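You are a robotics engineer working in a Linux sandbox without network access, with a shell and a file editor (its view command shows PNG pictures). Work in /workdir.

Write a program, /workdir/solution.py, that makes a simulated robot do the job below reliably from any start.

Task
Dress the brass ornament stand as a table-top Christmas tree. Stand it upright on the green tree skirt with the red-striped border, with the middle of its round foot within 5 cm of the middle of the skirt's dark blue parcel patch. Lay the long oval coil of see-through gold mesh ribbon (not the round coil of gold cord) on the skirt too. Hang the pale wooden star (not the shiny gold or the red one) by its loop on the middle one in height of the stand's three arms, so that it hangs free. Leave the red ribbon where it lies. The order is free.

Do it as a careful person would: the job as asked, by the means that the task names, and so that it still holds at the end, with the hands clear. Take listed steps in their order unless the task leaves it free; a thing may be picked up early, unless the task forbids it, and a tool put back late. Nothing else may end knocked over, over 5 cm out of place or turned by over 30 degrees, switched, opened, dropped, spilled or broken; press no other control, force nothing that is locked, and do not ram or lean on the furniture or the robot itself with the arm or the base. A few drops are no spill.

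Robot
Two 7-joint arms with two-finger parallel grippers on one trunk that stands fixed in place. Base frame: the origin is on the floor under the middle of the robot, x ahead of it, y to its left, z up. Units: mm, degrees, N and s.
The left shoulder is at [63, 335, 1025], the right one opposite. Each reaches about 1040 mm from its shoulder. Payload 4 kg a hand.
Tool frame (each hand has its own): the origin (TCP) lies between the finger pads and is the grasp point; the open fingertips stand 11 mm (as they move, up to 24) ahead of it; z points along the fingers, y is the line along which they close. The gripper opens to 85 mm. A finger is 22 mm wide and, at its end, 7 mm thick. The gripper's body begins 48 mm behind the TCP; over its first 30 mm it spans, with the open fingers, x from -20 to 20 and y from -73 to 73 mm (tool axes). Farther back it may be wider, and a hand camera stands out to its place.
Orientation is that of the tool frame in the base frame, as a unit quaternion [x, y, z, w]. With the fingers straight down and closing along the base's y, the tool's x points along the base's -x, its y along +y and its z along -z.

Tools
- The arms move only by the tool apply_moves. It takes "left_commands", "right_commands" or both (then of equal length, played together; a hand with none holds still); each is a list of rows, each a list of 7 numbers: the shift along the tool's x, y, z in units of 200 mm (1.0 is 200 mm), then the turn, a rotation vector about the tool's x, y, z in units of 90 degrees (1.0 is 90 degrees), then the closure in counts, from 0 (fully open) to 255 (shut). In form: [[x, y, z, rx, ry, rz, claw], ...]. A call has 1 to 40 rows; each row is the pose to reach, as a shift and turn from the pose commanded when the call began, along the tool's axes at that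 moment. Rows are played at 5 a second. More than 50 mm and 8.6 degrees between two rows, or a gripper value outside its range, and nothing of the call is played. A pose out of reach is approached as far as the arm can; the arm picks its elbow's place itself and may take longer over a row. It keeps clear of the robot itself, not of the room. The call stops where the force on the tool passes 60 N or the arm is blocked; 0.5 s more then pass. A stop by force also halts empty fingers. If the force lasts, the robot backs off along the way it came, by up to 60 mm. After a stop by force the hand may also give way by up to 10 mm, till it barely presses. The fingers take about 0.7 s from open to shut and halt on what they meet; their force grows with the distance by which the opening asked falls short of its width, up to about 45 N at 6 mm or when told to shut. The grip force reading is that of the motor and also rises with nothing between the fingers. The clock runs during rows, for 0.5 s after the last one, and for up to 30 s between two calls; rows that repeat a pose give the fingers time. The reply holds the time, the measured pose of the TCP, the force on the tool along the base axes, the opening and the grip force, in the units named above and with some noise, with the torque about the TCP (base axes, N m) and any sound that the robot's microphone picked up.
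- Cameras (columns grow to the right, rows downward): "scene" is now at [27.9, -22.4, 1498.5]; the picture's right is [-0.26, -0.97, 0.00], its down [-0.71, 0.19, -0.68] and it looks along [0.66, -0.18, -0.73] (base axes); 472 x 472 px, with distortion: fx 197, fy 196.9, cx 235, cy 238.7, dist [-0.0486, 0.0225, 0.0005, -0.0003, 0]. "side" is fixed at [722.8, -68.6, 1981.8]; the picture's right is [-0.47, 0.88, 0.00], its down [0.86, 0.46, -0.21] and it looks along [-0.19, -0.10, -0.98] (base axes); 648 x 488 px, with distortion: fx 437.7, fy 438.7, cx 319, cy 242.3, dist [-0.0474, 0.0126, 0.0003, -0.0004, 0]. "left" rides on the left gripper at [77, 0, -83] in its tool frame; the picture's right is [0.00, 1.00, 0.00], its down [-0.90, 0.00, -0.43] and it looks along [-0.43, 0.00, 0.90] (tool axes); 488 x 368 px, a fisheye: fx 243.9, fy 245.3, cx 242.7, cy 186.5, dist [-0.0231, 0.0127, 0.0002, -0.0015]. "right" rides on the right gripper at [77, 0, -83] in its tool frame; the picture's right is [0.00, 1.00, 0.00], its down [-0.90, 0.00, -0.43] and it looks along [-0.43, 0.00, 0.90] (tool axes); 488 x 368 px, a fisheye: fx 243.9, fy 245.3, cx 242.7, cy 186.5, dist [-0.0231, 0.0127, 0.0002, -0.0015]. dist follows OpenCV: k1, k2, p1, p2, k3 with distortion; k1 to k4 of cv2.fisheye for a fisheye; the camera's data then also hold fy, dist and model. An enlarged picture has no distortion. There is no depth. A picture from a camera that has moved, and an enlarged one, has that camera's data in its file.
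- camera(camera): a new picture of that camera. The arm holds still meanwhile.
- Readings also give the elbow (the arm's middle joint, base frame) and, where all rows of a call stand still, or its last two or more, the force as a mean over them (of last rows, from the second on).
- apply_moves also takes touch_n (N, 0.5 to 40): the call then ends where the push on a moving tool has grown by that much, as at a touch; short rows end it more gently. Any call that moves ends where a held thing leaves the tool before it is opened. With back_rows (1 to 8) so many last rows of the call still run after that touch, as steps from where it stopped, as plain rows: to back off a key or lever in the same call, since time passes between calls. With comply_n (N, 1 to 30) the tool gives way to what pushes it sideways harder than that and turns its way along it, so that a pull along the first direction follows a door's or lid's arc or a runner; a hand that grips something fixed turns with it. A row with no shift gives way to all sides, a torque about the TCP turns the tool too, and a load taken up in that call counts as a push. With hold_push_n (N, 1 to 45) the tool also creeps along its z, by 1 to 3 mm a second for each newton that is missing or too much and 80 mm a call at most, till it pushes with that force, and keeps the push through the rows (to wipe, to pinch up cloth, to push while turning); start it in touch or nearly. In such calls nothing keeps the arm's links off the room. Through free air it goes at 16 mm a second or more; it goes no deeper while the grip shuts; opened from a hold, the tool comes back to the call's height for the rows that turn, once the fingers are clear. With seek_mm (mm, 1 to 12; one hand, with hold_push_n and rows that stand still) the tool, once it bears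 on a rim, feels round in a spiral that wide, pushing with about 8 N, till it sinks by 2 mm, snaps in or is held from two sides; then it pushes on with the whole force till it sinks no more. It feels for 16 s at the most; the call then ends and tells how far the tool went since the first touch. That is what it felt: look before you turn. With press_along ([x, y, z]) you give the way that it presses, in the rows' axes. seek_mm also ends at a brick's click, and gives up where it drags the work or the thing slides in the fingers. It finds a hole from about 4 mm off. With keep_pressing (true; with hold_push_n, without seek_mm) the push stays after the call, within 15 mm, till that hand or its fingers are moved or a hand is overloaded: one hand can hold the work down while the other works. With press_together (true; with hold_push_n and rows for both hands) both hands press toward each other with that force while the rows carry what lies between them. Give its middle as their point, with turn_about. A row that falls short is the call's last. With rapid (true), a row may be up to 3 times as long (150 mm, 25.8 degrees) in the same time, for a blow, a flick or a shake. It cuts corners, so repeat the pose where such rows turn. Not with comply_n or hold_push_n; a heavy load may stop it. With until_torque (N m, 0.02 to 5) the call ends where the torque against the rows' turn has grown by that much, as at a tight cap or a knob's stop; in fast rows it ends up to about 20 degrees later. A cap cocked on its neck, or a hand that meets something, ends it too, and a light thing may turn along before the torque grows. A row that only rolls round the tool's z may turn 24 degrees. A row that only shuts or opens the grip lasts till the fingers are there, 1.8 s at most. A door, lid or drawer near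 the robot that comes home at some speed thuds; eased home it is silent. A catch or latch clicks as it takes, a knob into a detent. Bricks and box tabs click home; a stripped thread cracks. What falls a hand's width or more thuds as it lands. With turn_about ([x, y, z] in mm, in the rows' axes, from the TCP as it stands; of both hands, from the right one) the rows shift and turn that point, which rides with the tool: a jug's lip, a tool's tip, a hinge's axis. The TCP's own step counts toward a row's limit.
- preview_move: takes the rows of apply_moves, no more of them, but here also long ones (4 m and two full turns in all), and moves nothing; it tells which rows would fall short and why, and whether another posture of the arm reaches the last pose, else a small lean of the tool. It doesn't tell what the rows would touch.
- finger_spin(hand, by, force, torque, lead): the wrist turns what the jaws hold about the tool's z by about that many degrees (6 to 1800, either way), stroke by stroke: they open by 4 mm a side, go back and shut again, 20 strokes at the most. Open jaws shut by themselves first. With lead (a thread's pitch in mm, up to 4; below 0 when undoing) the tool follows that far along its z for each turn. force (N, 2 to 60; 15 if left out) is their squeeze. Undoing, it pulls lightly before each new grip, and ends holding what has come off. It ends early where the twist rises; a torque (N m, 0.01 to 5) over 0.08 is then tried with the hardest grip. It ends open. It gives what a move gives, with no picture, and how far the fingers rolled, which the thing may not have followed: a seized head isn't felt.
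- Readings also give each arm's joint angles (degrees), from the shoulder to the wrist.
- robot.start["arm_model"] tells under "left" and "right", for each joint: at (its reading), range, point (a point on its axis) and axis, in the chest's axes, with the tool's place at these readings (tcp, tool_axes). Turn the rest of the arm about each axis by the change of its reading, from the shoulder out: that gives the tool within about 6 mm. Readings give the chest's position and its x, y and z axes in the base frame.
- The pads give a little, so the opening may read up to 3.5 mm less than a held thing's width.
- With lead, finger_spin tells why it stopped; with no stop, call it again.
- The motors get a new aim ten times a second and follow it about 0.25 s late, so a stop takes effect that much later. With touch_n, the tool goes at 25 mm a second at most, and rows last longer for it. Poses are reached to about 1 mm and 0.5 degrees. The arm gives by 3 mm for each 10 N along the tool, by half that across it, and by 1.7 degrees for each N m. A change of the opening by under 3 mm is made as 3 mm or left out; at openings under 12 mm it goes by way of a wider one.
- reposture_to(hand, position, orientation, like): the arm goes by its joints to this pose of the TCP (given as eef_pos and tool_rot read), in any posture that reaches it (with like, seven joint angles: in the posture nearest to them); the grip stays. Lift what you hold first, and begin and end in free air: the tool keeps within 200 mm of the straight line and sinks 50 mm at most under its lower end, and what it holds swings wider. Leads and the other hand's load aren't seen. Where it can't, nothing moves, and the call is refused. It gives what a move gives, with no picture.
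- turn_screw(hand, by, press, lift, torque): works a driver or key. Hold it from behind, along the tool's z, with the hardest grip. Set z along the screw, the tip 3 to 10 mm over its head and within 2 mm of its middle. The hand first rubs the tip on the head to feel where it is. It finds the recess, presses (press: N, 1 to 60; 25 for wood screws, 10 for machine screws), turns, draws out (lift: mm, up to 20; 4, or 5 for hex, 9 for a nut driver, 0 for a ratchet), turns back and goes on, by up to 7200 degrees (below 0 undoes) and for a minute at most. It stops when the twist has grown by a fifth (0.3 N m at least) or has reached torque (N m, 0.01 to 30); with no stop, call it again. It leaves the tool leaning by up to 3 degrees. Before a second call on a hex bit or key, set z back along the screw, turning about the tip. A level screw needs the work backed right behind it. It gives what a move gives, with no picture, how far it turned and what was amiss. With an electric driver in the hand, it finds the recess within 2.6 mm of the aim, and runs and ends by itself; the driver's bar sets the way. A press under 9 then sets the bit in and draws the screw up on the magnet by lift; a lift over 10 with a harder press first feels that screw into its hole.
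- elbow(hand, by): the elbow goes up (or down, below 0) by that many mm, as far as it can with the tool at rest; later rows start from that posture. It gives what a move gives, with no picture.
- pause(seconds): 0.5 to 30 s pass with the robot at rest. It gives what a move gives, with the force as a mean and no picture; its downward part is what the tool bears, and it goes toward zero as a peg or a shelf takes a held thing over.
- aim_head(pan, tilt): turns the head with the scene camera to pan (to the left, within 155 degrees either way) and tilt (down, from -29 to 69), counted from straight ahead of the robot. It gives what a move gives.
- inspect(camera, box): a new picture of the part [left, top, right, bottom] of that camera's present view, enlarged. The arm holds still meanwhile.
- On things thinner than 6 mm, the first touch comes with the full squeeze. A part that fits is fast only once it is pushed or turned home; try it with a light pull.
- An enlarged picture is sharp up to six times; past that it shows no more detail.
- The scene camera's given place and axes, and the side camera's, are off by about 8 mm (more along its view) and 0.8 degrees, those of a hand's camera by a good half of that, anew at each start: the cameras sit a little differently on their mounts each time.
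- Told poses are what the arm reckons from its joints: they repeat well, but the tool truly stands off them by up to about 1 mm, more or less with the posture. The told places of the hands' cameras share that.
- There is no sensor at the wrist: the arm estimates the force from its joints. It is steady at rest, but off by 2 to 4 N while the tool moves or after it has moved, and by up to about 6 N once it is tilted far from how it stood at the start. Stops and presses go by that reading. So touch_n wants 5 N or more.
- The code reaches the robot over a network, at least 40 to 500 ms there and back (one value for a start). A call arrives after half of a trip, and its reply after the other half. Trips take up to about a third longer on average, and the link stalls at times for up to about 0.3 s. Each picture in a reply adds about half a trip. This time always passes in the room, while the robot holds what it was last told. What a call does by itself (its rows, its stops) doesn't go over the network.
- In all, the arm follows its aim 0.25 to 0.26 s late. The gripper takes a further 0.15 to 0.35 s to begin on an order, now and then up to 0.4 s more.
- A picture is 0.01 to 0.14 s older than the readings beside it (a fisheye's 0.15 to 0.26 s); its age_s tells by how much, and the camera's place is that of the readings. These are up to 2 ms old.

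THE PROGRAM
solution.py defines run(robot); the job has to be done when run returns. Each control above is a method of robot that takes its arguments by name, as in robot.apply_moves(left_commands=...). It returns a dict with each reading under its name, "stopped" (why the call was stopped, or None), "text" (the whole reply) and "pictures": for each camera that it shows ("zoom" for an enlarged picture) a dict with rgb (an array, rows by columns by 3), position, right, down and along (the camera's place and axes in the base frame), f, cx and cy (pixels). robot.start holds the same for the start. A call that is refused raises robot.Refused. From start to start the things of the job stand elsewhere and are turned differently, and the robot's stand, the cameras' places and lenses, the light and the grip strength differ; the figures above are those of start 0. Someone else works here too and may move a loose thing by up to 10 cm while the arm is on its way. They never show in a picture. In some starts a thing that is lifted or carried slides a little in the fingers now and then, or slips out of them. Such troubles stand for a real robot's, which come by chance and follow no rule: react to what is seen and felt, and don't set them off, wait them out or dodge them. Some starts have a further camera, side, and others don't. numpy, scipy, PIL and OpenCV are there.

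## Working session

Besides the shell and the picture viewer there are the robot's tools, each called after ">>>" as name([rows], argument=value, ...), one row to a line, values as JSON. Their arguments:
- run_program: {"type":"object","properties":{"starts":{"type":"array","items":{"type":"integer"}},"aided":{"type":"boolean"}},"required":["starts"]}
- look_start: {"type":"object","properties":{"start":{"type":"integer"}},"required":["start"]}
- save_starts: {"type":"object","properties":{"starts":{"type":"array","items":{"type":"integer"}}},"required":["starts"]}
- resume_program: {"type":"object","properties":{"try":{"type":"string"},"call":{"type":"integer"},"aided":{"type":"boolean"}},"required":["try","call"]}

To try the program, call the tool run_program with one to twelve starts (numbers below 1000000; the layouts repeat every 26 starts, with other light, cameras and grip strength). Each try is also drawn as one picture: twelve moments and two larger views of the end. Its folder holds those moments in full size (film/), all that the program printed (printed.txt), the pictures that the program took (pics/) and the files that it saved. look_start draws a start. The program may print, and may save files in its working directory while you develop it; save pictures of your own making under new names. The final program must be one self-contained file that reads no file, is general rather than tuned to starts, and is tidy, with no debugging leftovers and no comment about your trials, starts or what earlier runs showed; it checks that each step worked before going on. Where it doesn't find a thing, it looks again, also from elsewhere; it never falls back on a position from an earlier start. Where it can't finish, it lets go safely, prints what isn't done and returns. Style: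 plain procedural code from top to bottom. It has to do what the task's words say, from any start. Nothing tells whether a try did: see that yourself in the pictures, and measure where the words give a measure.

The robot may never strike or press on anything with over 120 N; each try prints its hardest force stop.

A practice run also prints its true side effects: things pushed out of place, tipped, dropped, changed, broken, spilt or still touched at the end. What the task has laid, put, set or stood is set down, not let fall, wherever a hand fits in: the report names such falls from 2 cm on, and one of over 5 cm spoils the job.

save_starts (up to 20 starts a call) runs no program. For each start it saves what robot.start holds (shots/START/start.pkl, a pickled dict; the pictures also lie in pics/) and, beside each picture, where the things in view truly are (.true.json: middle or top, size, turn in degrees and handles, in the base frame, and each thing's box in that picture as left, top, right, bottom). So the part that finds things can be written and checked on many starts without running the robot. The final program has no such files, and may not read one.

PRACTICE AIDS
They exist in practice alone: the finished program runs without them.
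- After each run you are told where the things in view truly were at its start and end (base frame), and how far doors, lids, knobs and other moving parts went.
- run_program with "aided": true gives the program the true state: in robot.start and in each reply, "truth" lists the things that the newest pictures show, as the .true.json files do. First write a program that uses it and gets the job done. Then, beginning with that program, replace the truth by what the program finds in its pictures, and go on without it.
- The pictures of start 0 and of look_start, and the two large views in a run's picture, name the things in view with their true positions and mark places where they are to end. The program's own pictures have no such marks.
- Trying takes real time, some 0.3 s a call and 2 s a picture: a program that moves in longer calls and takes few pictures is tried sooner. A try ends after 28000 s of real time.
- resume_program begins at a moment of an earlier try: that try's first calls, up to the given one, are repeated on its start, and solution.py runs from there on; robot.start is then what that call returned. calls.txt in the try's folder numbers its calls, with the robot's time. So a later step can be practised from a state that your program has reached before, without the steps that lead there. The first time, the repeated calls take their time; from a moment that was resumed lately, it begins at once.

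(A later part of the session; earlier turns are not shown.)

```bash
cd /workdir && cat sol/p3_job.py
```

```text
# ---------------------------------------------------------------- looking round

# For each thing: its finder, the height of its middle, the radius to enlarge, and the camera's distance and dips.
SIGHTS = {"stand": (find_stand, 170, 270, 480, (30, 40, 50)), "coil": (find_coil, 30, 0, 450, (35, 45)),
          "star": (find_star, 0, 130, 260, (60, 75, 90))}


def snap(robot, hand, around=None, radius=0.0):
    """A hand's picture, and with it an enlarged one of the ball round a point if that gains detail."""
    pictures = [develop(keep(robot.camera(camera=hand))["pictures"][hand], hand)]
    if radius:
        whole = pictures[0]
        half = whole["f"] * np.arctan2(radius, np.linalg.norm(around - whole["position"]))
        box = np.clip(project(whole, around) + [[-half], [half]], 0, np.array(whole["rgb"].shape[1::-1]) - 1).astype(int)
        if half < 150 and min(box[1] - box[0]) > 1.2 * half:
            pictures.append(develop(keep(robot.inspect(camera=hand, box=box.ravel().tolist()))["pictures"]["zoom"], hand))
    return pictures


def viewpoints(target, bearings, dips, distance):
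    """Tool poses from which the hand's camera sees a point from a distance, clear of the fingers."""
    bearings, dips = grid(bearings, dips).T
    rots = aim(bearings, dips)
    return target - distance * aim(bearings, dips + 14)[:, :, 2] - rots @ CAMERA_AT, rots


def tool_bearing(hand):
    return bearing_of(tool_pose(hand)[1][:, 1]) + 90


def park(robot, hand):
    side = np.sign(shoulder(hand)[1])
    return go_to(robot, hand, shoulder(hand) + [250, 250 * side, 180], aim(25.0 * side, 70.0))


def survey_from(robot, hand, inward):
    """A picture of the table from high up, so far from the hand's shoulder toward the other."""
    place = shoulder(hand) + [330, -inward * np.sign(shoulder(hand)[1]), 215]
    go_to(robot, hand, np.tile(place, (3, 1)), aim(np.zeros(3), np.array([50.0, 55, 60])))
    return snap(robot, hand)


def survey(robot):
    """Raise the hands and find the table, the skirt and, where they show, the other things."""
    world["table"], pictures = shoulder("left")[2] + 130, []   # until the table is seen, the hands keep high
    for hand in ("right", "left"):
        shift_by(robot, hand, max(shoulder(hand)[2] + 200 - tool_pose(hand)[0][2], 1) * UP)
    for spread in (0, 60, -60):
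        for hand, inward in (("right", -80), ("left", -30), ("left", 170), ("right", 120)):
            pictures += survey_from(robot, hand, inward + spread)
        if find_skirt(pictures):
            world.update({name: sight[0](pictures) for name, sight in SIGHTS.items()})
            return True
    return False


def apart(a, b):
    return np.inf if a is None or b is None else np.linalg.norm(a[:2] - b[:2]) + abs(wrap(a[3] - b[3]))


def note(name, found):
    """Keep a thing's pose if it was found; gives how far that is from its last pose."""
    last, world[name] = world[name], world[name] if found is None else found
    return apart(last, found)


def glance(robot, hand, name):
    """Look for a thing round its last place from where the hand is; gives how far off that place it is."""
    finder, middle, radius, _, _ = SIGHTS[name]
    return note(name, finder(snap(robot, hand, world[name][:3] + middle * UP, radius), world[name]))


def locate(robot, hand, name):
    """Look at a thing from near by; if it is not there, look from another side and then over the whole table."""
    finder, middle, _, distance, dips = SIGHTS[name]
    tried = []
    for inward in (None, None, 150, None, -50, 330, None):
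        if inward is not None:
            note(name, finder(survey_from(robot, hand, inward)))
        if world[name] is None:
            continue
        target = world[name][:3] + middle * UP
        bearings = bearing_of(target - shoulder(hand)) + np.arange(-90, 91, 15)
        if name == "coil":   # the mesh shows well only from across its length
            bearings = bearings[np.abs(wrap(2 * (bearings - world["coil"][3]))) > 100]
        others = [b for b in bearings if all(abs(wrap(b - t)) > 25 for t in tried[-2:])]
        go_to(robot, hand, *viewpoints(target, others or bearings, dips, distance))
        tried.append(tool_bearing(hand))
        off = glance(robot, hand, name)
        if off < 40 or off < np.inf and glance(robot, hand, name) < 15:
            return True
    return False


# ---------------------------------------------------------------- the ribbon

def coil_gap(places):
    """The room between the coil and the stand's foot, were the foot at these places."""
    if world["coil"] is None:
        return np.full(np.shape(places)[:-1], 999.0)
    return coil_distance(world["coil"], places) - FOOT_RADIUS


def coil_margin(coil):
    """How far the coil stays inside the skirt's outline."""
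    return depth_in("skirt", np.array(coil_axis(coil))).min() - COIL_OUTER


def ribbon_is_laid():
    return coil_margin(world["coil"]) > -25 and coil_gap(world["patch"]) > -15


def pinch_point(coil):
    """A point on the coil's left wall that takes in all its turns."""
    return coil[:3] + 50 * heading(coil[3]) + 43 * heading(coil[3] + 90) + 38 * UP


def ribbon_route(coil, bed):
    """The tool's places and bearings. The lifted coil droops, so it is drawn upright as it comes down."""
    take, leave, left = pinch_point(coil), pinch_point(bed), heading(bed[3] + 90)
    return [(take + 90 * UP, coil[3]), (take, coil[3]), (take + 140 * UP, coil[3]),
            (leave + 135 * UP - 60 * left, bed[3]), (leave + 80 * UP - 50 * left, bed[3]), (leave, bed[3]),
            (leave + 120 * UP, bed[3])]


def plan_ribbon():
    """Choose a bed for the coil on the skirt, beside the patch, with the tool's dip and the arm's posture."""
    coil, plans = world["coil"], []
    for bearing in np.arange(-70.0, -14, 5):
        beside = world["patch"] + (FOOT_RADIUS + COIL_OUTER + 16) * heading(bearing - 90)
        bed = max((np.r_[beside + t * heading(bearing), bearing] for t in range(-150, 200, 10)), key=coil_margin)
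        for dip in (50.0, 60.0):
            route = ribbon_route(coil, bed)
            q, _ = postures("left", route[0][0], aim(coil[3], dip))
            ease = rehearse("left", q, route, dip, stand_margin=0)
            merit = np.minimum(ease, 25) - 0.03 * np.abs(q - joints("left")).sum(1) - 0.05 * np.abs(q[:, 2])
            merit += 0.7 * min(coil_margin(bed), 22) + 0.1 * dip
            plans += [(merit[k], bed, dip, q[k]) for k in np.flatnonzero(ease > 2)]
    return max(plans, key=lambda plan: plan[0])[1:] if plans else None


def holds_ribbon():
    return now["left_opening"] > 1


def carry_ribbon(robot, wary):
    """Pinch the coil's wall and lay the coil on its bed; the hand ends open and above the table."""
    plan = plan_ribbon()
    if plan is None or not travel(robot, "left", plan[2]):
        return
    bed, dip, _ = plan
    if wary and scores_of(snap(robot, "left"), coil_evidence, world["coil"][None], 5)[0] < 0.13:
        return
    _, take, lift, over, low, leave, away = [(p, aim(b, dip)) for p, b in ribbon_route(world["coil"], bed)]
    if move(robot, "left", *take, speed=60, touch=12):
        set_grip(robot, "left", SHUT)
        for poses, speed in (([lift], 60), ([over], 110), ([low, leave], 55)):
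            if not (holds_ribbon() and glide(robot, "left", poses, speed)):
                break
        place, bearing = tool_pose("left")[0], tool_bearing("left")
        if holds_ribbon() and place[2] > leave[0][2] + 8:
            move(robot, "left", np.r_[place[:2], leave[0][2]], speed=40, touch=8)
        world["coil"] = np.r_[(place - pinch_point(np.r_[0, 0, 0, bearing]))[:2], bed[2], bearing]
        set_grip(robot, "left", 80)
    move(robot, "left", np.r_[tool_pose("left")[0][:2], away[0][2]], speed=80)
    set_grip(robot, "left", OPEN)


def lay_ribbon(robot):
    for attempt in range(TRIES + 1):
        expected = world["coil"]
        if not locate(robot, "left", "coil"):
            return False
        if ribbon_is_laid() or attempt == TRIES:
            return ribbon_is_laid()
        carry_ribbon(robot, wary=attempt == 0 or apart(expected, world["coil"]) > 30)


# ---------------------------------------------------------------- the stand

POLE_GRIP, POLE_DIP = 85.0, 22.0                       # where the hand takes the pole, and its dip
HANG_DIP, HANG_START, HANG_REACH = 5.0, 150.0, 70.0   # the hand's dip, and the loop's first and last distance from the pole


def hang_pose(stand, reach, loop=HELD_LOOP):
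    """The tool pose that puts the held loop round the middle arm's line, so far from the pole."""
    rot = aim(stand[..., 3] + 180, HANG_DIP, -HELD_TURN)
    centre = stand[..., :3] + (MIDDLE_ARM + ARM_TIP[1] / 2) * UP + reach * heading(stand[..., 3])
    return centre - rot @ loop, rot


def hang_postures(stands):
    """Postures from which the star can be hung on these stands: which stand, and with what ease."""
    q, index = postures("right", *hang_pose(stands, HANG_START))
    route = [(hang_pose(stands[index], r)[0], stands[index, 3] + 180) for r in (HANG_START, HANG_REACH, HANG_START + 30)]
    return q, index, rehearse("right", q, route, HANG_DIP, -HELD_TURN)


def stand_spot():
    """Where the foot is to go: the patch's middle, or a little off it where the coil is in the way."""
    spots = world["patch"] + np.vstack([r * heading(np.arange(0.0, 360, 15)) for r in range(0, 28, 3)])
    return spots[np.argmax(np.minimum(coil_gap(spots), 22) - 0.5 * np.linalg.norm(spots - world["patch"], axis=1))]


def stand_is_placed():
    return np.linalg.norm(world["stand"][:2] - world["patch"][:2]) < 36


def arm_is_in_reach():
    return hang_postures(world["stand"][None])[2].max(initial=0) > 12


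def stand_route(foot, spot, takes, leaves):
    """The tool's places and bearings, for rows of bearings. The foot stays low except over the coil."""
    gaps = coil_gap(foot + np.linspace(0, 1, 21)[:, None] * (spot - foot))
    height = SKIRT_THICK + 32 + COIL_HEIGHT * (gaps[1:-1].min() < min(10, gaps[0], gaps[-1]) - 2)
    share = np.clip(np.argmax(gaps < 25) - 1, 0, 20) / 20
    grip, raised = POLE_GRIP * UP + 0 * heading(takes), np.r_[0, 0, world["table"] + height]
    return [(foot + grip - 150 * aim(takes, 10.0)[..., 2], takes), (foot + grip, takes), (foot + grip + 30 * UP, takes),
            ((foot + share * (spot - foot)) * [1, 1, 0] + raised + grip, takes + share * (leaves - takes)),
            (spot * [1, 1, 0] + raised + grip, leaves), (spot + grip + 30 * UP, leaves), (spot + grip, leaves),
            (spot + grip - 150 * aim(leaves, 10.0)[..., 2], leaves)]


def plan_stand(spot):
    """Choose the bearings along which the hand takes and leaves the stand, and the arm's first posture."""
    stand, turns = world["stand"], np.arange(0.0, 360, 10)
    _, index, ease = hang_postures(with_bearings(spot[None], turns))
    hang_ease = np.array([min(ease[index == k].max(initial=0), 35) for k in range(len(turns))])
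    sure = (hang_ease + np.minimum(np.roll(hang_ease, 1), np.roll(hang_ease, -1))) / 2
    worth = sure + 20 * (hang_ease > 14) - 0.35 * np.abs(wrap(turns[:, None] - turns[sure >= 0.6 * sure.max()])).min(1)
    takes = bearing_of(stand[:3] - shoulder("right")) + np.arange(-70.0, 71, 10)
    takes = takes[np.abs(wrap(takes + 180 - stand[3] - STAND_ARMS[0][0])) > 55]   # not under the lowest arm
    q, index = postures("right", stand_route(stand[:3], spot, takes, takes)[0][0], aim(takes, POLE_DIP), each=10)
    leaves = bearing_of(spot - shoulder("right")) + np.arange(-60.0, 61, 10)
    free = clearance("right", q, 0) > 8
    if not free.any():
        return None
    q, takes, leaves = np.repeat(q[free], 13, axis=0), np.repeat(takes[index[free]], 13), np.tile(leaves, free.sum())
    ease = rehearse("right", q, stand_route(stand[:3], spot, takes, leaves), POLE_DIP)
    merit = (np.minimum(ease, 22) + np.interp(stand[3] + leaves - takes, turns, worth, period=360)
             - 0.02 * np.abs(leaves - takes) - 0.02 * np.abs(q - joints("right")).sum(1) - 100 * (ease < 6))
    best = np.argmax(merit)
    return (takes[best], leaves[best], q[best]) if ease[best] >= 6 else None


def holds_pole():
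    return 6 < now["right_opening"] < 20


def take_pole(robot, bearing):
    """Close in on the pole in two steps, looking before each, and grip it."""
    for back, allowed, speed, touch in ((70, 30, 80, None), (0, 15, 35, 8)):
        if note("stand", find_post(snap(robot, "right"), world["stand"])) > allowed:
            return False
        place = world["stand"][:3] + POLE_GRIP * UP - back * aim(bearing, 10.0)[:, 2]
        if not move(robot, "right", place, aim(bearing, POLE_DIP), speed, touch):
            return False
    set_grip(robot, "right", SHUT)
    return holds_pole()


def carry_stand(robot):
    """Take the stand by its pole and stand it on the patch; the hand ends open and drawn back."""
    spot = stand_spot()
    plan = plan_stand(spot)
    if plan is None or not travel(robot, "right", plan[2]):
        return
    take, leave, _ = plan
    if take_pole(robot, take):
        lift, rise, over, low, down = [(p, aim(b, POLE_DIP)) for p, b in stand_route(world["stand"][:3], spot, take, leave)[2:7]]
        for poses, speed in (([lift], 40), ([rise, over], 120), ([low], 60)):
            if not (glide(robot, "right", poses, speed) and holds_pole()):
                break
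        place = tool_pose("right")[0]
        if holds_pole():
            move(robot, "right", np.r_[place[:2], down[0][2] - 25], speed=15, touch=7)
        world["stand"] = np.r_[place[:2], spot[2], world["stand"][3] + tool_bearing("right") - take]
    set_grip(robot, "right", OPEN)
    back = 150 - np.linalg.norm((world["stand"][:3] - tool_pose("right")[0])[:2])
    shift_by(robot, "right", -max(back, 1) * aim(tool_bearing("right"), 10.0)[:, 2], speed=90)


def place_stand(robot):
    for attempt in range(TRIES + 1):
        if not locate(robot, "right", "stand"):
            return False
        if stand_is_placed() and arm_is_in_reach() or attempt == TRIES:
            return stand_is_placed()
        carry_stand(robot)


# ---------------------------------------------------------------- the star

# The ways to take the star between a point and the opposite side, as the hand's turn and dip; the first suits hanging.
GRASPS = [(turn, dip) for dip in (90.0, 65.0, 45.0) for turn in (HELD_TURN, -18.0, 54.0, -54.0, 126.0, -126.0, 162.0, -162.0)]


def grasp_pose(star, grasp, back):
    """The tool pose so far back from where the open fingertips reach the star's underside."""
    (turn, dip), axes = grasp, axes_of(star)
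    rot = aim(turn, dip)
    middle = (STAR_POINT - STAR_POINT * np.cos(np.pi / 5)) / 2 * np.cos(np.radians(5 * turn - 90)) * heading(turn - 90)
    return star[:3] + axes @ (middle + (11 * rot[2, 0] - FINGERTIP * rot[2, 2]) * UP - back * rot[:, 2]), axes @ rot


def choose_grasp(failed):
    """The grasp with room for the hand that has failed least, the plainest first."""
    q, index = postures("right", *zip(*(grasp_pose(world["star"], grasp, 30) for grasp in GRASPS)), each=12)
    if not len(q):
        return GRASPS[0]
    failures = np.array([sum(1 + (other == grasp) for other in failed if (other[0] - grasp[0]) % 180 == 0) for grasp in GRASPS])
    room = np.minimum(clearance("right", q, 0), 4) + np.minimum(slack("right", q), 15)
    return GRASPS[index[np.argmax(room - 0.3 * index - 3 * (index > 0) - 6 * failures[index])]]


def pick_star(robot, failed):
    """Take the lying star and lift it; gives the grasp if it is held. Grasps that do not take are added to failed."""
    grasp = choose_grasp(failed)
    if not go_to(robot, "right", *grasp_pose(world["star"], grasp, 120)):
        failed.append(grasp)
        return None
    ready = all(glance(robot, "right", "star") < allowed and move(robot, "right", *grasp_pose(world["star"], grasp, back), 80, touch)
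                for back, allowed, touch in ((45, 40, None), (25, 12, 7)))
    failed.append(grasp)
    ground, rot = grasp_pose(world["star"], grasp, 0)
    if ready:
        move(robot, "right", ground + 15 * rot[:, 2], speed=12, touch=6)
    if ready and (ground - tool_pose("right")[0]) @ rot[:, 2] < 6:
        shift_by(robot, "right", -4.5 * rot[:, 2], speed=30)   # the fingertips come forward as they close
        set_grip(robot, "right", SHUT)
        if holds_star():
            failed.clear()
    else:
        grasp = None
    move(robot, "right", ground - 100 * rot[:, 2], speed=70)
    return grasp if holds_star() else None


def put_star_down(robot, grasp, place):
    """Lay the held star flat at a free place on the table."""
    poses = [grasp_pose(np.r_[place + 80 * UP, bearing, 0, 0], grasp, 0) for bearing in range(0, 360, 30)]
    go_to(robot, "right", *map(np.array, zip(*poses)), carrying=True)
    height = tool_pose("right")[0][2]
    if holds_star():
        shift_by(robot, "right", (world["table"] - height) * UP, speed=25, touch=6)
    set_grip(robot, "right", OPEN)
    world["star"] = np.r_[tool_pose("right")[0][:2], world["table"], tool_bearing("right") - grasp[0], 0, 0]
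    move(robot, "right", np.r_[tool_pose("right")[0][:2], height + 1], speed=80)


def sight_loop(robot, near):
    """Pictures through the held star's loop, and the loop's middle in the tool frame."""
    tcp, rot = tool_pose("right")
    pictures = snap(robot, "right", tcp + rot @ (HELD_LOOP + [-15, -5, 0]), 60)
    return pictures, find_held_loop(pictures, near) if holds_star() else None


def thread_loop(robot, wary):
    """From in front of the middle arm, pass the loop over it; gives the loop's height above the arm if it is on."""
    pictures, loop = sight_loop(robot, HELD_LOOP)
    if loop is None or note("stand", find_arms(pictures, world["stand"])) == np.inf and wary:
        return None
    stand = world["stand"]
    for reach, touch in ((ARM_TIP[0] + 18, None), (HANG_REACH, 6)):
        glide(robot, "right", [hang_pose(stand, max(reach, ARM_TIP[0] + 14), loop), hang_pose(stand, reach, loop)], 40, touch)
        _, loop = sight_loop(robot, loop)
        if loop is None:
            return None
    tcp, rot = tool_pose("right")
    offset = tcp + rot @ loop - stand[:3] - MIDDLE_ARM * UP
    out, across = offset @ heading(stand[3]), offset @ heading(stand[3] + 90)
    return offset[2] if np.hypot(across, offset[2]) < LOOP_ROOM + 2 and out < ARM_LENGTH - 10 else None


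def thread_star(robot, wary):
    """Bring the held star's loop onto the middle arm, lower it, let go and draw back; tells whether it was let go there."""
    q, _, ease = hang_postures(world["stand"][None])
    if not travel(robot, "right", q, np.where(ease > 5, comfort("right", q) + 0.5 * np.minimum(ease, 20), -np.inf), True):
        return False
    for _ in range(3):
        start, height = tool_pose("right")[0], thread_loop(robot, wary)
        out = heading(world["stand"][3])
        if height is not None:
            shift_by(robot, "right", -max(height + LOOP_ROOM - 2, 0.5) * UP, speed=20)
            set_grip(robot, "right", OPEN)
            shift_by(robot, "right", (HANG_START + 30 - HANG_REACH) * out, speed=60)
            return True
        if not holds_star():
            break
        shift_by(robot, "right", ((start - tool_pose("right")[0]) @ out + 3) * out, speed=30, touch=7)
    return False


def star_hangs(robot):
    """Look for the star under the middle arm, from where the hand is and then from either side."""
    stand = world["stand"]
    middle = stand[:3] + (MIDDLE_ARM - LOOP_AT) * UP + HANG_REACH * heading(stand[3])
    for side in (0, 1, -1):
        if side:
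            go_to(robot, "right", *viewpoints(middle, stand[3] + 180 + side * np.array([10, 25, 40]), (5, 20), 300))
        if find_hung_star(snap(robot, "right", middle, 110), stand) is not None:
            return True
    return False


def hang_star(robot):
    failed, home, wary = [], None, True
    for _ in range(3 * TRIES):
        if not locate(robot, "right", "star"):
            return star_hangs(robot)
        home = world["star"][:3] if home is None else home
        grasp = pick_star(robot, failed)
        if grasp is None:
            set_grip(robot, "right", OPEN)
            continue
        let_go = grasp == GRASPS[0] and thread_star(robot, wary)
        place, expected = tool_pose("right")[0], world["stand"]
        if holds_star():
            put_star_down(robot, grasp, home)
            if grasp == GRASPS[0] and place_stand(robot):
                wary = apart(expected, world["stand"]) > 20
            continue
        if not let_go:
            set_grip(robot, "right", OPEN)
        out = np.linalg.norm(place[:2] - expected[:2])
        if out < HANG_START:
            shift_by(robot, "right", (HANG_START + 30 - out) * heading(expected[3]), speed=60)
        if out < HANG_START + 50 and star_hangs(robot):
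            return True
        world["star"] = np.r_[place[:2], world["table"], 0, 0, 0]
    return False


# ---------------------------------------------------------------- the job

def run(robot):
    now.clear()
    world.clear()
    keep(robot.start)
    learn_arms(robot.start)
    now["left grip"] = now["right grip"] = OPEN
    if not survey(robot):
        print("Nothing is done: the skirt's parcel patch was not found.")
        return
    park(robot, "right")
    laid = lay_ribbon(robot)
    park(robot, "left")
    stood = place_stand(robot)
    hung = world["stand"] is not None and hang_star(robot)
    stood = stood and locate(robot, "right", "stand") and stand_is_placed()
    park(robot, "right")
    expected = world["coil"]
    if not (laid and locate(robot, "left", "coil") and apart(expected, world["coil"]) < 40):
        laid = lay_ribbon(robot)
    park(robot, "left")
    for done, step in ((laid, "the mesh ribbon is not on the skirt"), (stood, "the stand is not on the patch"),
                       (hung, "the wooden star does not hang on the middle arm")):
        if not done:
            print("Not done:", step)
```

```bash
cd /workdir && cat sol/p2_see.py
```

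```text
# ---------------------------------------------------------------- pictures

def project(picture, points):
    """The pixel places of points, in a fisheye picture or an enlarged one."""
    x, y, z = np.moveaxis((points - picture["position"]).astype(np.float32) @ picture["axes"], -1, 0)
    if picture.get("model") == "fisheye":
        r = np.hypot(x, y) + 1e-6
        angle = np.arctan2(r, z)
        scale = angle * np.polyval(np.float32([*picture["dist"][::-1], 1]), angle * angle) / r
    else:
        scale = 1 / np.maximum(z, 1)
    return np.stack([picture["cx"] + picture["f"] * scale * x, picture["cy"] + picture.get("fy", picture["f"]) * scale * y], -1)


def reframed(picture, origin, axes):
    """The picture with its camera's place and axes given in another frame."""
    return dict(picture, position=(picture["position"] - origin) @ axes, axes=np.float32(axes.T @ picture["axes"]))


def soften(layer, sigma):
    return cv2.GaussianBlur(layer, (0, 0), sigma) if sigma else layer


def edge_layer(rgb):
    """Each pixel's edge strength against its surroundings, as a vector along twice the edge's normal angle."""
    lab = soften(cv2.cvtColor(rgb / np.float32(255), cv2.COLOR_RGB2Lab), 0.7)
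    gx, gy = cv2.Sobel(lab, -1, 1, 0), cv2.Sobel(lab, -1, 0, 1)
    vector = np.stack([(gx * gx - gy * gy).sum(2), 2 * (gx * gy).sum(2)], -1)
    strength = np.sqrt(np.linalg.norm(vector, axis=2)) + 1e-3
    return vector / (strength * (soften(strength, 3) + np.median(strength)))[..., None]


def free_view(picture, tcp, rot, opening):
    """Which pixels show the room, and neither the gripper nor the lens's rim."""
    rows, columns = np.indices(picture["rgb"].shape[:2])
    x, y = (columns - picture["cx"]) / picture["f"], (rows - picture["cy"]) / picture["f"]
    r = np.hypot(x, y) + 1e-6
    angle = r if picture.get("model") == "fisheye" else np.arctan(r)
    sight = np.stack([x, y, r / np.tan(angle)], -1) @ picture["axes"].T @ rot
    eye, free = (picture["position"] - tcp) @ rot, angle < 1.05
    tip = FINGERTIP + 13 * np.sqrt(max(1 - opening / 85, 0))
    for level in (-11, 0, 12):
        _, across, ahead = np.moveaxis(eye + sight * ((level - eye[0]) / np.minimum(sight[..., :1], -1e-3)), -1, 0)
        outward = np.abs(across) - opening / 2
        free &= (ahead > -28) & ((outward < -2) | (ahead > tip + 2 - np.clip(1.5 * (outward - 9), 0, 27)))
    return free


def develop(picture, hand):
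    """Set a hand's picture at its camera's true place and add the layers that the finders work on."""
    tcp, rot = tool_pose(hand)
    picture = dict(picture, axes=np.float32([picture["right"], picture["down"], picture["along"]]).T, edges=edge_layer(picture["rgb"]))
    if picture.get("model") == "fisheye" and now[hand + "_opening"] > 84.5:
        calibrate(hand, picture)
    picture["position"] = tcp + rot @ now.get(hand + " camera", CAMERA_AT)
    free = free_view(picture, tcp, rot, now[hand + "_opening"])
    red, green, blue = np.moveaxis(np.log(soften(np.float32(picture["rgb"]), 1) + 6), -1, 0)
    tint = np.stack([green, red - green, green - blue], -1)
    bright = free & (green > np.percentile(green[free], 55))
    light, redness, yellowness = np.moveaxis(tint - np.median(tint[bright], axis=0), -1, 0)   # against the table's wood

    def near(value, middle, width):
        return np.exp(-((value - middle) / width) ** 4)

    felt = near(redness, -0.27, 0.16) * near(yellowness, 0.2, 0.25) * (light < -0.3)
    layers = dict(free=1, patch=near(redness, -0.1, 0.2) * near(yellowness, -0.45, 0.3) * (light < -0.6) - felt,
                  skirt=felt + (redness > 0.25) * (yellowness < 0),
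                  gold=np.clip(yellowness / 0.25 - 0.3, 0, 1) * near(redness, 0.25 * yellowness, 0.17),
                  wood=near(redness, 0.03, 0.18) * near(yellowness, 0.1, 0.28) * (light > -0.5))
    picture.update({name: np.float32(layer * free) for name, layer in layers.items()}, edges=picture["edges"] * free[..., None])
    return picture


def sample(picture, name, pixels, sigma=0.0):
    """A layer's values at rows of pixel places, blurred by about so many pixels."""
    sigma = 1.5 ** round(np.log(sigma) / np.log(1.5)) if sigma > 0.6 else 0
    if (name, sigma) not in picture:
        layer = soften(picture[name], sigma)
        picture[name, sigma] = layer - soften(layer, 2.5 * sigma + 4) if name == "edges" else layer
    return cv2.remap(picture[name, sigma], np.float32(np.clip(pixels, -9, 9999)), None, cv2.INTER_LINEAR)


# ---------------------------------------------------------------- fitting outlines

def grid(*axes):
    return np.stack(np.meshgrid(*axes, indexing="ij"), -1).reshape(-1, len(axes)).astype(float)


def strokes(corners, count):
    """A chain of lines cut into strokes, so many to a line; a stroke is a pair of points."""
    corners, t = np.asarray(corners, float), np.arange(count)[:, None, None] / count + [[0], [1 / count]]
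    return (corners[:-1, None, None] + t * np.diff(corners, axis=0)[:, None, None]).reshape(-1, 2, 3)


def ring(radius, count, centre):
    return strokes(centre + radius * heading(np.linspace(0, 360, count + 1)), 1)


def axes_of(poses):
    """The axes of a thing at poses: x, y, z, bearing and, for a thing that may lean, its turns about x and y."""
    return Rotation.from_euler("zxy"[:poses.shape[-1] - 3], poses[..., 3:], degrees=True).as_matrix()


def placed(points, poses):
    """A thing's own points, for rows of its poses."""
    return (points.reshape(-1, 3) @ axes_of(poses).transpose(0, 2, 1) + poses[:, None, :3]).reshape(len(poses), *points.shape)


def edge_evidence(picture, ends, blur):
    """How well edges run along strokes."""
    a, b = np.moveaxis(project(picture, ends), 2, 0)
    (dx, dy), vector = np.moveaxis(b - a, -1, 0), sample(picture, "edges", (a + b) / 2, blur)
    return (vector[..., 0] * (dy * dy - dx * dx) - 2 * vector[..., 1] * dx * dy) / (dx * dx + dy * dy + 1), (a + b) / 2


def patch_evidence(picture, ends, blur):
    """How far strokes lead from dark blue to green."""
    a, b = np.moveaxis(project(picture, ends), 2, 0)
    return sample(picture, "patch", a, blur) - sample(picture, "patch", b, blur), b


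def scores_of(pictures, evidence, poses, blur=0.0):
    """The mean evidence for a thing at each of some poses; what the pictures do not show counts against it by half."""
    total, shown = np.zeros((2, len(poses)))
    for picture in pictures:
        sigma = blur * picture["f"] / np.linalg.norm(np.median(poses[:, :3], axis=0) - picture["position"])
        for part in (slice(first, first + 1000) for first in range(0, len(poses), 1000)):
            values, pixels = evidence(picture, poses[part], sigma)
            free = sample(picture, "free", pixels)
            total[part] += (values * free).mean(1)
            shown[part] += free.mean(1)
    return 2 * total / (shown + len(pictures))


def best_poses(pictures, evidence, poses, steps, blur, count=5, levels=5):
    """The poses that fit best, the best first, and their scores.

    The best few of the given poses climb, along the step vectors, in ever finer steps and sharper pictures.
    """
    steps, scores, best = np.array(steps, float), scores_of(pictures, evidence, poses, blur), []
    for _ in range(min(count, len(poses))):
        best.append(poses[np.argmax(scores)])
        scores[(np.abs(poses - best[-1]) <= 1.5 * np.abs(steps).max(0))[:, np.any(steps, axis=0)].all(1)] -= 9
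    best, moves = np.array(best), grid(*[(0, -1, 1)] * len(steps)) @ steps
    for scale in np.repeat(0.5 ** np.arange(1, levels + 1), 2):
        trials = best[:, None] + scale * moves
        scores = scores_of(pictures, evidence, trials.reshape(-1, poses.shape[1]), blur * scale).reshape(len(best), -1)
        best, scores = trials[np.arange(len(best)), scores.argmax(1)], scores.max(1)
    return best[np.argsort(-scores)], -np.sort(-scores)


def accepted(poses, scores, least):
    return poses[0] if scores[0] >= least else None


def outline_of(ends, evidence=edge_evidence):
    """The evidence for a level thing with these strokes."""
    return lambda picture, poses, blur: evidence(picture, placed(ends, poses), blur)


def calibrate(hand, picture):
    """Find the camera's true place on its hand from the open finger pads in all its pictures so far."""
    pad = np.concatenate([strokes([[11, 44, 6], [11, 44, -26.6]], 12), strokes([[11, 49.1, 6], [11, 49.1, -26.6]], 12),
                          strokes([[11, 44, 7.7], [11, 49.1, 7.7]], 3), strokes([[11, 44, -26.6], [11, 49.1, -26.6]], 3),
                          strokes([[9, 42.5, -26.6], [-10.5, 42.5, -26.6], [-10.5, 42.5, 4]], 8),
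                          strokes([[-6.5, 42.5, FINGERTIP], [7, 42.5, FINGERTIP]], 5)])
    pads = np.concatenate([pad, pad * [1, -1, 1]])
    now[hand + " edges"] = now.get(hand + " edges", 0) + picture["edges"]
    view = reframed(picture, picture["position"], tool_pose(hand)[1])
    view.update(edges=now[hand + " edges"], free=np.ones(picture["rgb"].shape[:2], np.float32))
    places = CAMERA_AT + grid(np.arange(-14, 15, 2), np.arange(-14, 15, 2), np.arange(-21, 22, 3))
    now[hand + " camera"] = -best_poses([view], outline_of(pads), with_bearings(-places, [0]), 2.5 * np.eye(4)[:3], 0.9)[0][0, :3]


def table_places(near, step):
    """Places on the table or the skirt: those round a last known place, or else all."""
    span = np.arange(0, 900 if near is None else 135, step)
    xy = (world["patch"] if near is None else near)[:2] + grid(*[np.r_[-span[:0:-1], span]] * 2)
    xy = xy[depth_in("top", xy) > 0]
    return np.c_[xy, world["table"] + SKIRT_THICK * (depth_in("skirt", xy) > 0)]


def with_bearings(places, bearings):
    return np.c_[np.repeat(places[:, :3], len(bearings), axis=0), np.tile(bearings, len(places))]


def free_steps(picture, pose, step, turn):
    """Step vectors across and along the line of sight, and round the upright."""
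    sight = unit(pose[:3] - picture["position"])
    across = unit(np.cross(sight, picture["axes"][:, 1]))
    return np.block([[step * np.array([across, np.cross(sight, across), 3 * sight]), np.zeros((3, 1))], [0, 0, 0, turn]])


# ---------------------------------------------------------------- finding the things

def trace(pictures, names, middle):
    """The convex outline of the largest level area round a place that is coloured as in these layers."""
    span = np.arange(-900, 901, 5)
    ground = (middle + grid(span, span, [0])).reshape(len(span), len(span), 3)
    votes = sum(sample(p, name, project(p, ground)) for p in pictures for name in names)
    shown = sum(sample(p, "free", project(p, ground)) for p in pictures)
    area = cv2.morphologyEx(np.uint8(votes > 0.5 * shown + 0.1), cv2.MORPH_CLOSE, np.ones((3, 3)))
    _, labels, sizes, _ = cv2.connectedComponentsWithStats(cv2.morphologyEx(area, cv2.MORPH_OPEN, np.ones((3, 3))))
    largest = labels == 1 + np.argmax(sizes[1:, cv2.CC_STAT_AREA])
    return np.float64(cv2.convexHull(np.float32(ground[largest][:, :2]))[:, 0])


def find_skirt(pictures):
    """Find the parcel patch from several sides, and so the table's height; then trace the skirt and the table."""
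    corners = np.array([[1, 1, 0], [-1, 1, 0], [-1, -1, 0], [1, -1, 0], [1, 1, 0]])
    square = np.stack([strokes(corners * (PATCH_HALVES + offset), 8).mean(1) for offset in (-5, 5)], 1)
    spokes = np.stack([radius * heading(np.arange(0.0, 360, 30)) for radius in (38, 90)], 1)
    places = grid(np.arange(300, 1050, 20), np.arange(-600, 600, 20), np.arange(-500, 0, 25) + shoulder("left")[2], [0])
    rough, _ = best_poses(pictures, outline_of(spokes, patch_evidence), places, np.diag([20, 20, 25, 0])[:3], 10, levels=2)
    poses, scores = best_poses(pictures, outline_of(square, patch_evidence), with_bearings(rough, np.arange(0, 180, 10)),
                               np.diag([10, 10, 12, 10]), 8)
    if scores[0] < 0.65:
        return False
    patch, table = poses[0, :3], poses[0, :3] - SKIRT_THICK * UP
    world.update(patch=patch, table=table[2], skirt=trace(pictures, ["skirt"], patch), top=trace(pictures, ["skirt", "wood"], table))
    return True


def coil_evidence(picture, poses, blur):
    """How the gold tint falls across the coil's silhouette: its lower rim toward the camera, its upper rim away from it."""
    bearings = np.r_[np.linspace(-75, 75, 7), [90] * 7, np.linspace(105, 255, 7), [270] * 7]
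    middles = (COIL_STRAIGHT - 8) * np.r_[[1] * 7, np.linspace(1, -1, 7), [-1] * 7, np.linspace(-1, 1, 7)][:, None] * heading(0.0)
    inner, outer = (placed(middles + (COIL_OUTER + offset) * heading(bearings), poses) for offset in (-22, 2))
    rise = COIL_HEIGHT * UP * (((outer - inner) * (picture["position"] - inner)).sum(-1, keepdims=True) < 0)
    inner, outer = project(picture, inner + rise), project(picture, outer + rise)
    return sample(picture, "gold", inner, blur) - sample(picture, "gold", outer, blur), inner


def find_coil(pictures, near=None):
    """The coil's middle and the bearing of its long axis, away from the robot."""
    poses = with_bearings(table_places(near, 20), np.arange(-90, 90, 7.5))
    poses, scores = best_poses(pictures, coil_evidence, poses, np.diag([20, 20, 0, 7.5])[[0, 1, 3]], 14, levels=3)
    return accepted(poses, scores, 0.48)


def rod_edges(rods, counts, eye):
    """Strokes along both edges of the silhouettes of rods, so many to an edge."""
    edges = []
    for (a, b, radius), count in zip(rods, counts):
        along = a[:, None, None] + (b - a)[:, None, None] * strokes([0 * UP, UP], count)[..., 2:]
        side = radius * unit(np.cross(b - a, a - eye))[:, None, None]
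        edges += [along + side, along - side]
    return np.concatenate(edges, 1)


def stand_outline(foot_count, rod_counts):
    """The evidence for the stand, from so many strokes round its foot and along each of its rods."""
    def evidence(picture, poses, blur):
        foot = placed(ring(FOOT_RADIUS, foot_count, FOOT_RIM * UP), poses)
        return edge_evidence(picture, np.concatenate([foot, rod_edges(stand_rods(poses), rod_counts, picture["position"])], 1), blur)
    return evidence


def best_posts(pictures, near):
    places, evidence = with_bearings(table_places(near, 6), [0 if near is None else near[3]]), stand_outline(18, [7])
    posts, _ = best_poses(pictures, evidence, places, np.diag([6, 6, 0, 0])[:2], 3, count=10, levels=2)
    return best_poses(pictures, evidence, posts, free_steps(pictures[0], posts[0], 3, 0)[:3], 2, count=3, levels=4)


def find_post(pictures, near):
    """The stand's place from its foot and pole alone, with its bearing as last seen."""
    return accepted(*best_posts(pictures, near), 0.41)


def find_stand(pictures, near=None):
    """The middle of the upright stand's underside and the bearing of its middle arm."""
    poses = with_bearings(best_posts(pictures, near)[0], np.arange(0, 360, 2))
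    poses, scores = best_poses(pictures, stand_outline(36, [20, 7, 1, 7, 1, 7, 1]), poses,
                               free_steps(pictures[0], poses[0], 3, 4), 3, count=10)
    return accepted(poses, scores, 0.3 if near is None else 0.38)


def find_arms(pictures, near):
    """The stand's pose made exact from its arms, seen along the middle one."""
    def evidence(picture, poses, blur):
        rods = [(poses[:, :3] + 220 * UP, poses[:, :3] + 350 * UP, POLE_RADIUS), *stand_rods(poses)[1:]]
        return edge_evidence(picture, rod_edges(rods, [8, 7, 1, 8, 3, 8, 2], picture["position"]), blur)

    steps = np.array([[*2 * heading(near[3] + 90), -1.2], [0, 0, 0, 1.2], [0, 0, 2, 0], [*4 * heading(near[3]), 0]])
    poses = near + grid(np.arange(-5, 6), np.arange(-7, 8), np.arange(-6, 7), [0]) @ steps
    return accepted(*best_poses(pictures[-1:], evidence, poses, steps, 1.2, count=8, levels=4), 0.39)


def star_outline(count):
    """The evidence for the star's upper face, from so many strokes to a side."""
    corners = np.resize([STAR_POINT, STAR_NOTCH], 11)[:, None] * heading(np.arange(11) * 36.0)
    return outline_of(strokes(corners + STAR_THICK * UP, count))


def loop_outline(centre):
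    return outline_of(np.concatenate([ring(LOOP_RADIUS + side * LOOP_WIRE, 24, centre) for side in (-1, 1)]))


def find_star(pictures, near=None):
    """The middle of the lying wooden star's underside, the bearing of its loop, and how it leans."""
    places = table_places(near, 5)
    if near is not None:
        places = np.vstack([places, places + 25 * UP, places + 55 * UP])
    spots = np.array_split(places[:, None] + np.r_[0 * UP[None], 14 * heading(np.arange(0.0, 360, 60))] + STAR_THICK * UP, 4)
    wood, shown = (sum(np.concatenate([sample(p, name, project(p, part)) for part in spots]).mean(1) for p in pictures)
                   for name in ("wood", "free"))
    places = places[wood > 0.6 * shown + 0.2]
    if not len(places):
        return None
    poses, _ = best_poses(pictures, star_outline(2), with_bearings(places, np.arange(0, 72, 12)),
                          np.diag([5, 5, 0, 12])[[0, 1, 3]], 2.5, count=12, levels=2)
    steps = free_steps(pictures[-1], poses[0], 2.5, 5)
    poses, scores = best_poses(pictures, star_outline(4), poses, steps, 1.5, count=8)
    pose = np.r_[poses[0], 0, 0]
    if near is not None:
        leaning, better = best_poses(pictures, star_outline(4), pose + grid(*[[0]] * 4, *[np.arange(-30, 31, 10)] * 2),
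                                     np.block([[steps, np.zeros((4, 2))], [np.zeros((2, 4)), 8 * np.eye(2)]]), 2, count=4)
        if np.hypot(*leaning[0, 4:]) > 5 and better[0] > 1.05 * scores[0]:
            pose, scores = leaning[0], better
    poses = pose + grid([0], [0], [0], np.arange(0, 360, 72), [0], [0])
    loops = scores_of(pictures, loop_outline([LOOP_AT, 0, STAR_THICK / 2]), poses, 0.7)
    return accepted(poses[np.argsort(-loops)], scores, 0.35 if near is None else 0.55)


def find_held_loop(pictures, near):
    """The middle of the held star's loop in the right hand's tool frame; where it is expected, less evidence will do."""
    view = reframed(pictures[-1], *tool_pose("right"))
    poses = with_bearings(HELD_LOOP + grid(np.arange(-32, 21, 2), np.arange(-24, 25, 2), np.arange(-30, 21, 5)), [0])
    poses, scores = best_poses([view], loop_outline(0 * UP), poses, free_steps(view, HELD_LOOP, 2, 0)[:3], 1.2)
    return accepted(poses[:, :3], scores, 0.25 if np.linalg.norm(poses[0, :3] - near) < 5 else 0.36)


def find_hung_star(pictures, stand):
    """The star's pose under the middle arm, in axes up, across and outward, from where its loop lets it hang."""
    axes = np.stack([UP, heading(stand[3] - 90), heading(stand[3])], 1)
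    origin = stand[:3] + (MIDDLE_ARM - LOOP_ROOM - LOOP_AT) * UP
    poses = grid(np.arange(-9, 10, 3), np.arange(-15, 16, 3), np.arange(15, 106, 6), np.arange(-12, 13, 6))
    views = [reframed(picture, origin, axes) for picture in pictures]
    return accepted(*best_poses(views, star_outline(4), poses, np.diag([3, 3, 6, 6]), 2), 0.43)
```

```bash
cd /workdir && cat dev/hooks.py dev/hooks2.py dev/sl2.py dev/rep.py dev/build.sh; ls runs | tail -20; ls runs/015_*58* 
```

```text
# ======================= development hooks =======================
import traceback as _tb, pickle as _pickle, time as _time
np.set_printoptions(precision=1, suppress=True, linewidth=200)
_LOG = []
_OUT = open('trace.txt', 'w'); _print = print
def print(*a, **k):
    _print(*a, file=_OUT, flush=True)
    if not str(a[0]).startswith('  '): _print(*a)

_TRUE = {}
class _Spy:
    def __init__(self, robot):
        self._r = robot; self.Refused = robot.Refused; self.start = robot.start; self.n = 0
        self._truth(robot.start)
    def _truth(self, r):
        for t in r.get('truth', []) or []:
            old = _TRUE.get(t['name'])
            if old and 'centre' in t and t['name'] in ('brass ornament stand', 'wooden star ornament', 'gold wired mesh ribbon', 'tree skirt') and np.linalg.norm(np.array(old['centre']) - t['centre']) > 3:
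                print('      ## TRUE', self.n, t['name'], old['centre'], '->', t['centre'], t.get('yaw'), t.get('tilt'))
            _TRUE[t['name']] = t
    def __getattr__(self, name):
        f = getattr(self._r, name)
        def call(**kw):
            try:
                r = f(**kw)
            except self._r.Refused as e:
                print('   REFUSED', name, e); raise
            self.n += 1
            self._truth(r)
            hand = kw.get('hand') or ('left' if 'left_commands' in kw else 'right' if 'right_commands' in kw else None)
            if hand and name != 'preview_move':
                extra = [l for l in r['text'].split('\n') if l.split(':')[0] not in r and 'allow a turn' not in l]
                print('   #%d t%.0f %s %s p%s q%s F%s o%.1f/%.0f %s %s' % (self.n, r['t'], name[:6], hand[0], np.round(r[hand + '_eef_pos']).astype(int).tolist(), np.round(r[hand + '_joint angles']).astype(int).tolist(), r[hand + '_contact_force'], r[hand + '_opening'], r[hand + '_grip_force'], r['stopped'] or '', ' | '.join(extra)[:200]))
            if r.get('pictures'):
                pic = dict(list(r['pictures'].values())[0])
                pic['rgb'] = cv2.imencode('.png', pic['rgb'])[1]
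                _LOG.append(dict(n=self.n, tag=[f.name for f in _tb.extract_stack()[3:-1] if f.name not in ('run','_run_code','_run_module_code','run_path','<module>')], kw=kw, pic=pic, truth={k: v for k, v in _TRUE.items()}, seen=[t['name'] for t in r.get('truth', []) or []],
                                 now={k: v for k, v in now.items() if k.startswith(('left_', 'right_'))}, world={k: (np.copy(v) if v is not None else None) for k, v in world.items()}))
            return r
        return call
_run = run
def run(robot):
    t0 = _time.process_time()
    try:
        _run(_Spy(robot))
    finally:
        _pickle.dump(_LOG, open('log.pkl', 'wb'))
        print('cpu %.0f s' % (_time.process_time() - t0))

# ---- wrap finders and steps for the trace
def _true(name):
    try:
        if name == 'stand':
            st = _TRUE['brass ornament stand']
            return np.array([*(np.array(st['centre']) + 17.5 * heading(st['yaw']))[:2], st['foot_top_z'][0], wrap(st['yaw'] + 115)])
        if name == 'star':
            t = _TRUE['wooden star ornament']; b = wrap(t['yaw'] + 90)
            return np.r_[np.array(t['centre']) * [1, 1, 0] + t['foot_top_z'][0] * UP - 23 * heading(b), b]
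        t = _TRUE['gold wired mesh ribbon']; c = np.array(t['corners'])[:, :2]
        v = np.linalg.svd(c - c.mean(0))[2][0]
        return np.r_[t['centre'][:2], t['foot_top_z'][0], bearing_of(v * np.sign(v[0]))]
    except KeyError:
        return None
_accepted = accepted
def accepted(poses, scores, least):
    f = _tb.extract_stack()[-2].name
    name = {'find_coil': 'coil', 'find_star': 'star', 'find_post': 'stand', 'find_stand': 'stand', 'find_arms': 'stand'}.get(f)
    t = _true(name) if name else None
    e = ''
    if t is not None:
        e = poses[0][:4] - t; e[3] = wrap(e[3])
    print('    @', f, poses[0], '%.2f' % scores[0], 'ok' if scores[0] >= least else 'REJECTED', 'err', e)
    return _accepted(poses, scores, least)
def _wrap_step(name):
    f = globals()[name]
    def g(*a, **k):
        print('  >', name, *[x for x in a[1:] if isinstance(x, (str, bool, tuple, list))], k or '')
        r = f(*a, **k)
        print('  <', name, r, 't%.0f' % now['t'])
        return r
    globals()[name] = g
for _n in ('survey', 'locate', 'carry_ribbon', 'lay_ribbon', 'carry_stand', 'place_stand', 'pick_star', 'put_star_down', 'thread_loop', 'thread_star', 'star_hangs', 'hang_star'):
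    _wrap_step(_n)
_scores_of = scores_of
def scores_of(pictures, evidence, poses, blur=0.0):
    s = _scores_of(pictures, evidence, poses, blur)
    if _tb.extract_stack()[-2].name == 'carry_ribbon': print('    @ coil check %.2f' % s[0])
    return s
_survey = survey
def survey(robot):
    r = _survey(robot)
    if r: print('  table %.1f patch' % world['table'], world['patch'], 'true', np.array(_TRUE['tree skirt']['centre'][:2]) + [-34, 84] if 'tree skirt' in _TRUE else '')
    return r
import sys,re,ast,numpy as np
for f in sys.argv[1:]:
    L=open(f+'/trace.txt').read().split('\n'); z=None; base=None; out=[]
    for l in L:
        m=re.match(r'\s+## TRUE \d+ brass ornament stand (\[.*?\]) -> (\[.*?\])',l)
        if m:
            z=ast.literal_eval(m[2])[2]
            if base is not None and base[1] is None: base[1]=ast.literal_eval(m[1])[2]
        m=re.match(r'\s+#(\d+) t(\d+) (\S+) r p(\[.*?\]) q(\[.*?\]) F(\[.*?\]) o([\d.]+)/(\d+) (.*)',l)
        if m:
            o=float(m[7]); p=ast.literal_eval(m[4]); F=ast.literal_eval(m[6])
            if 6<o<20:
                if base is None: base=[p[2],None,int(m[2]),F[2]]; out.append('| g%s'%m[8])
                elif base[1] is not None: out.append('%d(%.0f,t%d)'%((p[2]-base[0])-(z-base[1]),F[2]-base[3],int(m[2])-base[2]))
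            else: base=None
    print(f[5:],*out)
import sys,re,numpy as np
for f in sys.argv[1:]:
    L=open(f+'/trace.txt').read().split('\n')
    cnt=lambda s: sum(s in l for l in L)
    low={}
    for l in L:
        m=re.match(r'\s+@ (\w+) \[.*?\] ([\d.-]+) ok',l)
        if m: low.setdefault(m[1][5:],[]).append(float(m[2]))
    print('==',f[5:],'rib',cnt('> carry_ribbon'),'stand',cnt('> carry_stand'),'pick',cnt('> pick_star'),'thread',cnt('> thread_loop'),'put',cnt('> put_star'),'rej',cnt('REJECTED'),
          ' '.join('%s %.2f'%(k,min(v[1:] if k in('star','stand','coil') and len(v)>1 else v)) for k,v in low.items()),*[l.strip()[7:] for l in L if 'coil check' in l][:1],*[l for l in L if 'ot done' in l or 'Nothing' in l])
    op={'l':85,'r':85}
    for i,l in enumerate(L):
        m=re.match(r'\s+#(\d+) t(\d+) (\S+) (\w) p(\[.*?\]) q(\[.*?\]) F(\[.*?\]) o([\d.]+)/(\d+) (.*)',l)
        if m:
            h=m[4]; o=float(m[8])
            if m[10].strip() and 'as much as was asked' not in m[10]: print('    STOP',m[1],m[3],m[5],m[7],m[10][:130])
            elif op[h]<80 and o<80 and abs(o-op[h])>1.5 and not 57<o<60: print('    OPENING',m[1],'t',m[2],m[3],h,m[5],op[h],'->',o)
            op[h]=o
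        elif 'REJECTED' in l: print('  ',l.strip()[:140])
cd /workdir
if [ "$1" = final ]; then cat sol/p1_move.py sol/p2_see.py sol/p3_job.py > solution.py; else cat sol/p1_move.py sol/p2_see.py sol/p3_job.py dev/hooks.py dev/hooks2.py > solution.py; fi
python3 -m py_compile solution.py && wc -l solution.py
012_start43
012_start47
013_start27
013_start34
013_start36
013_start48
014_start0
014_start27
015_start52
015_start53
015_start54
015_start55
015_start56
015_start57
015_start58
015_start59
015_start60
015_start61
015_start62
015_start63
calls.txt
film
film.png
log.pkl
pics
printed.txt
solution.py
trace.txt
```

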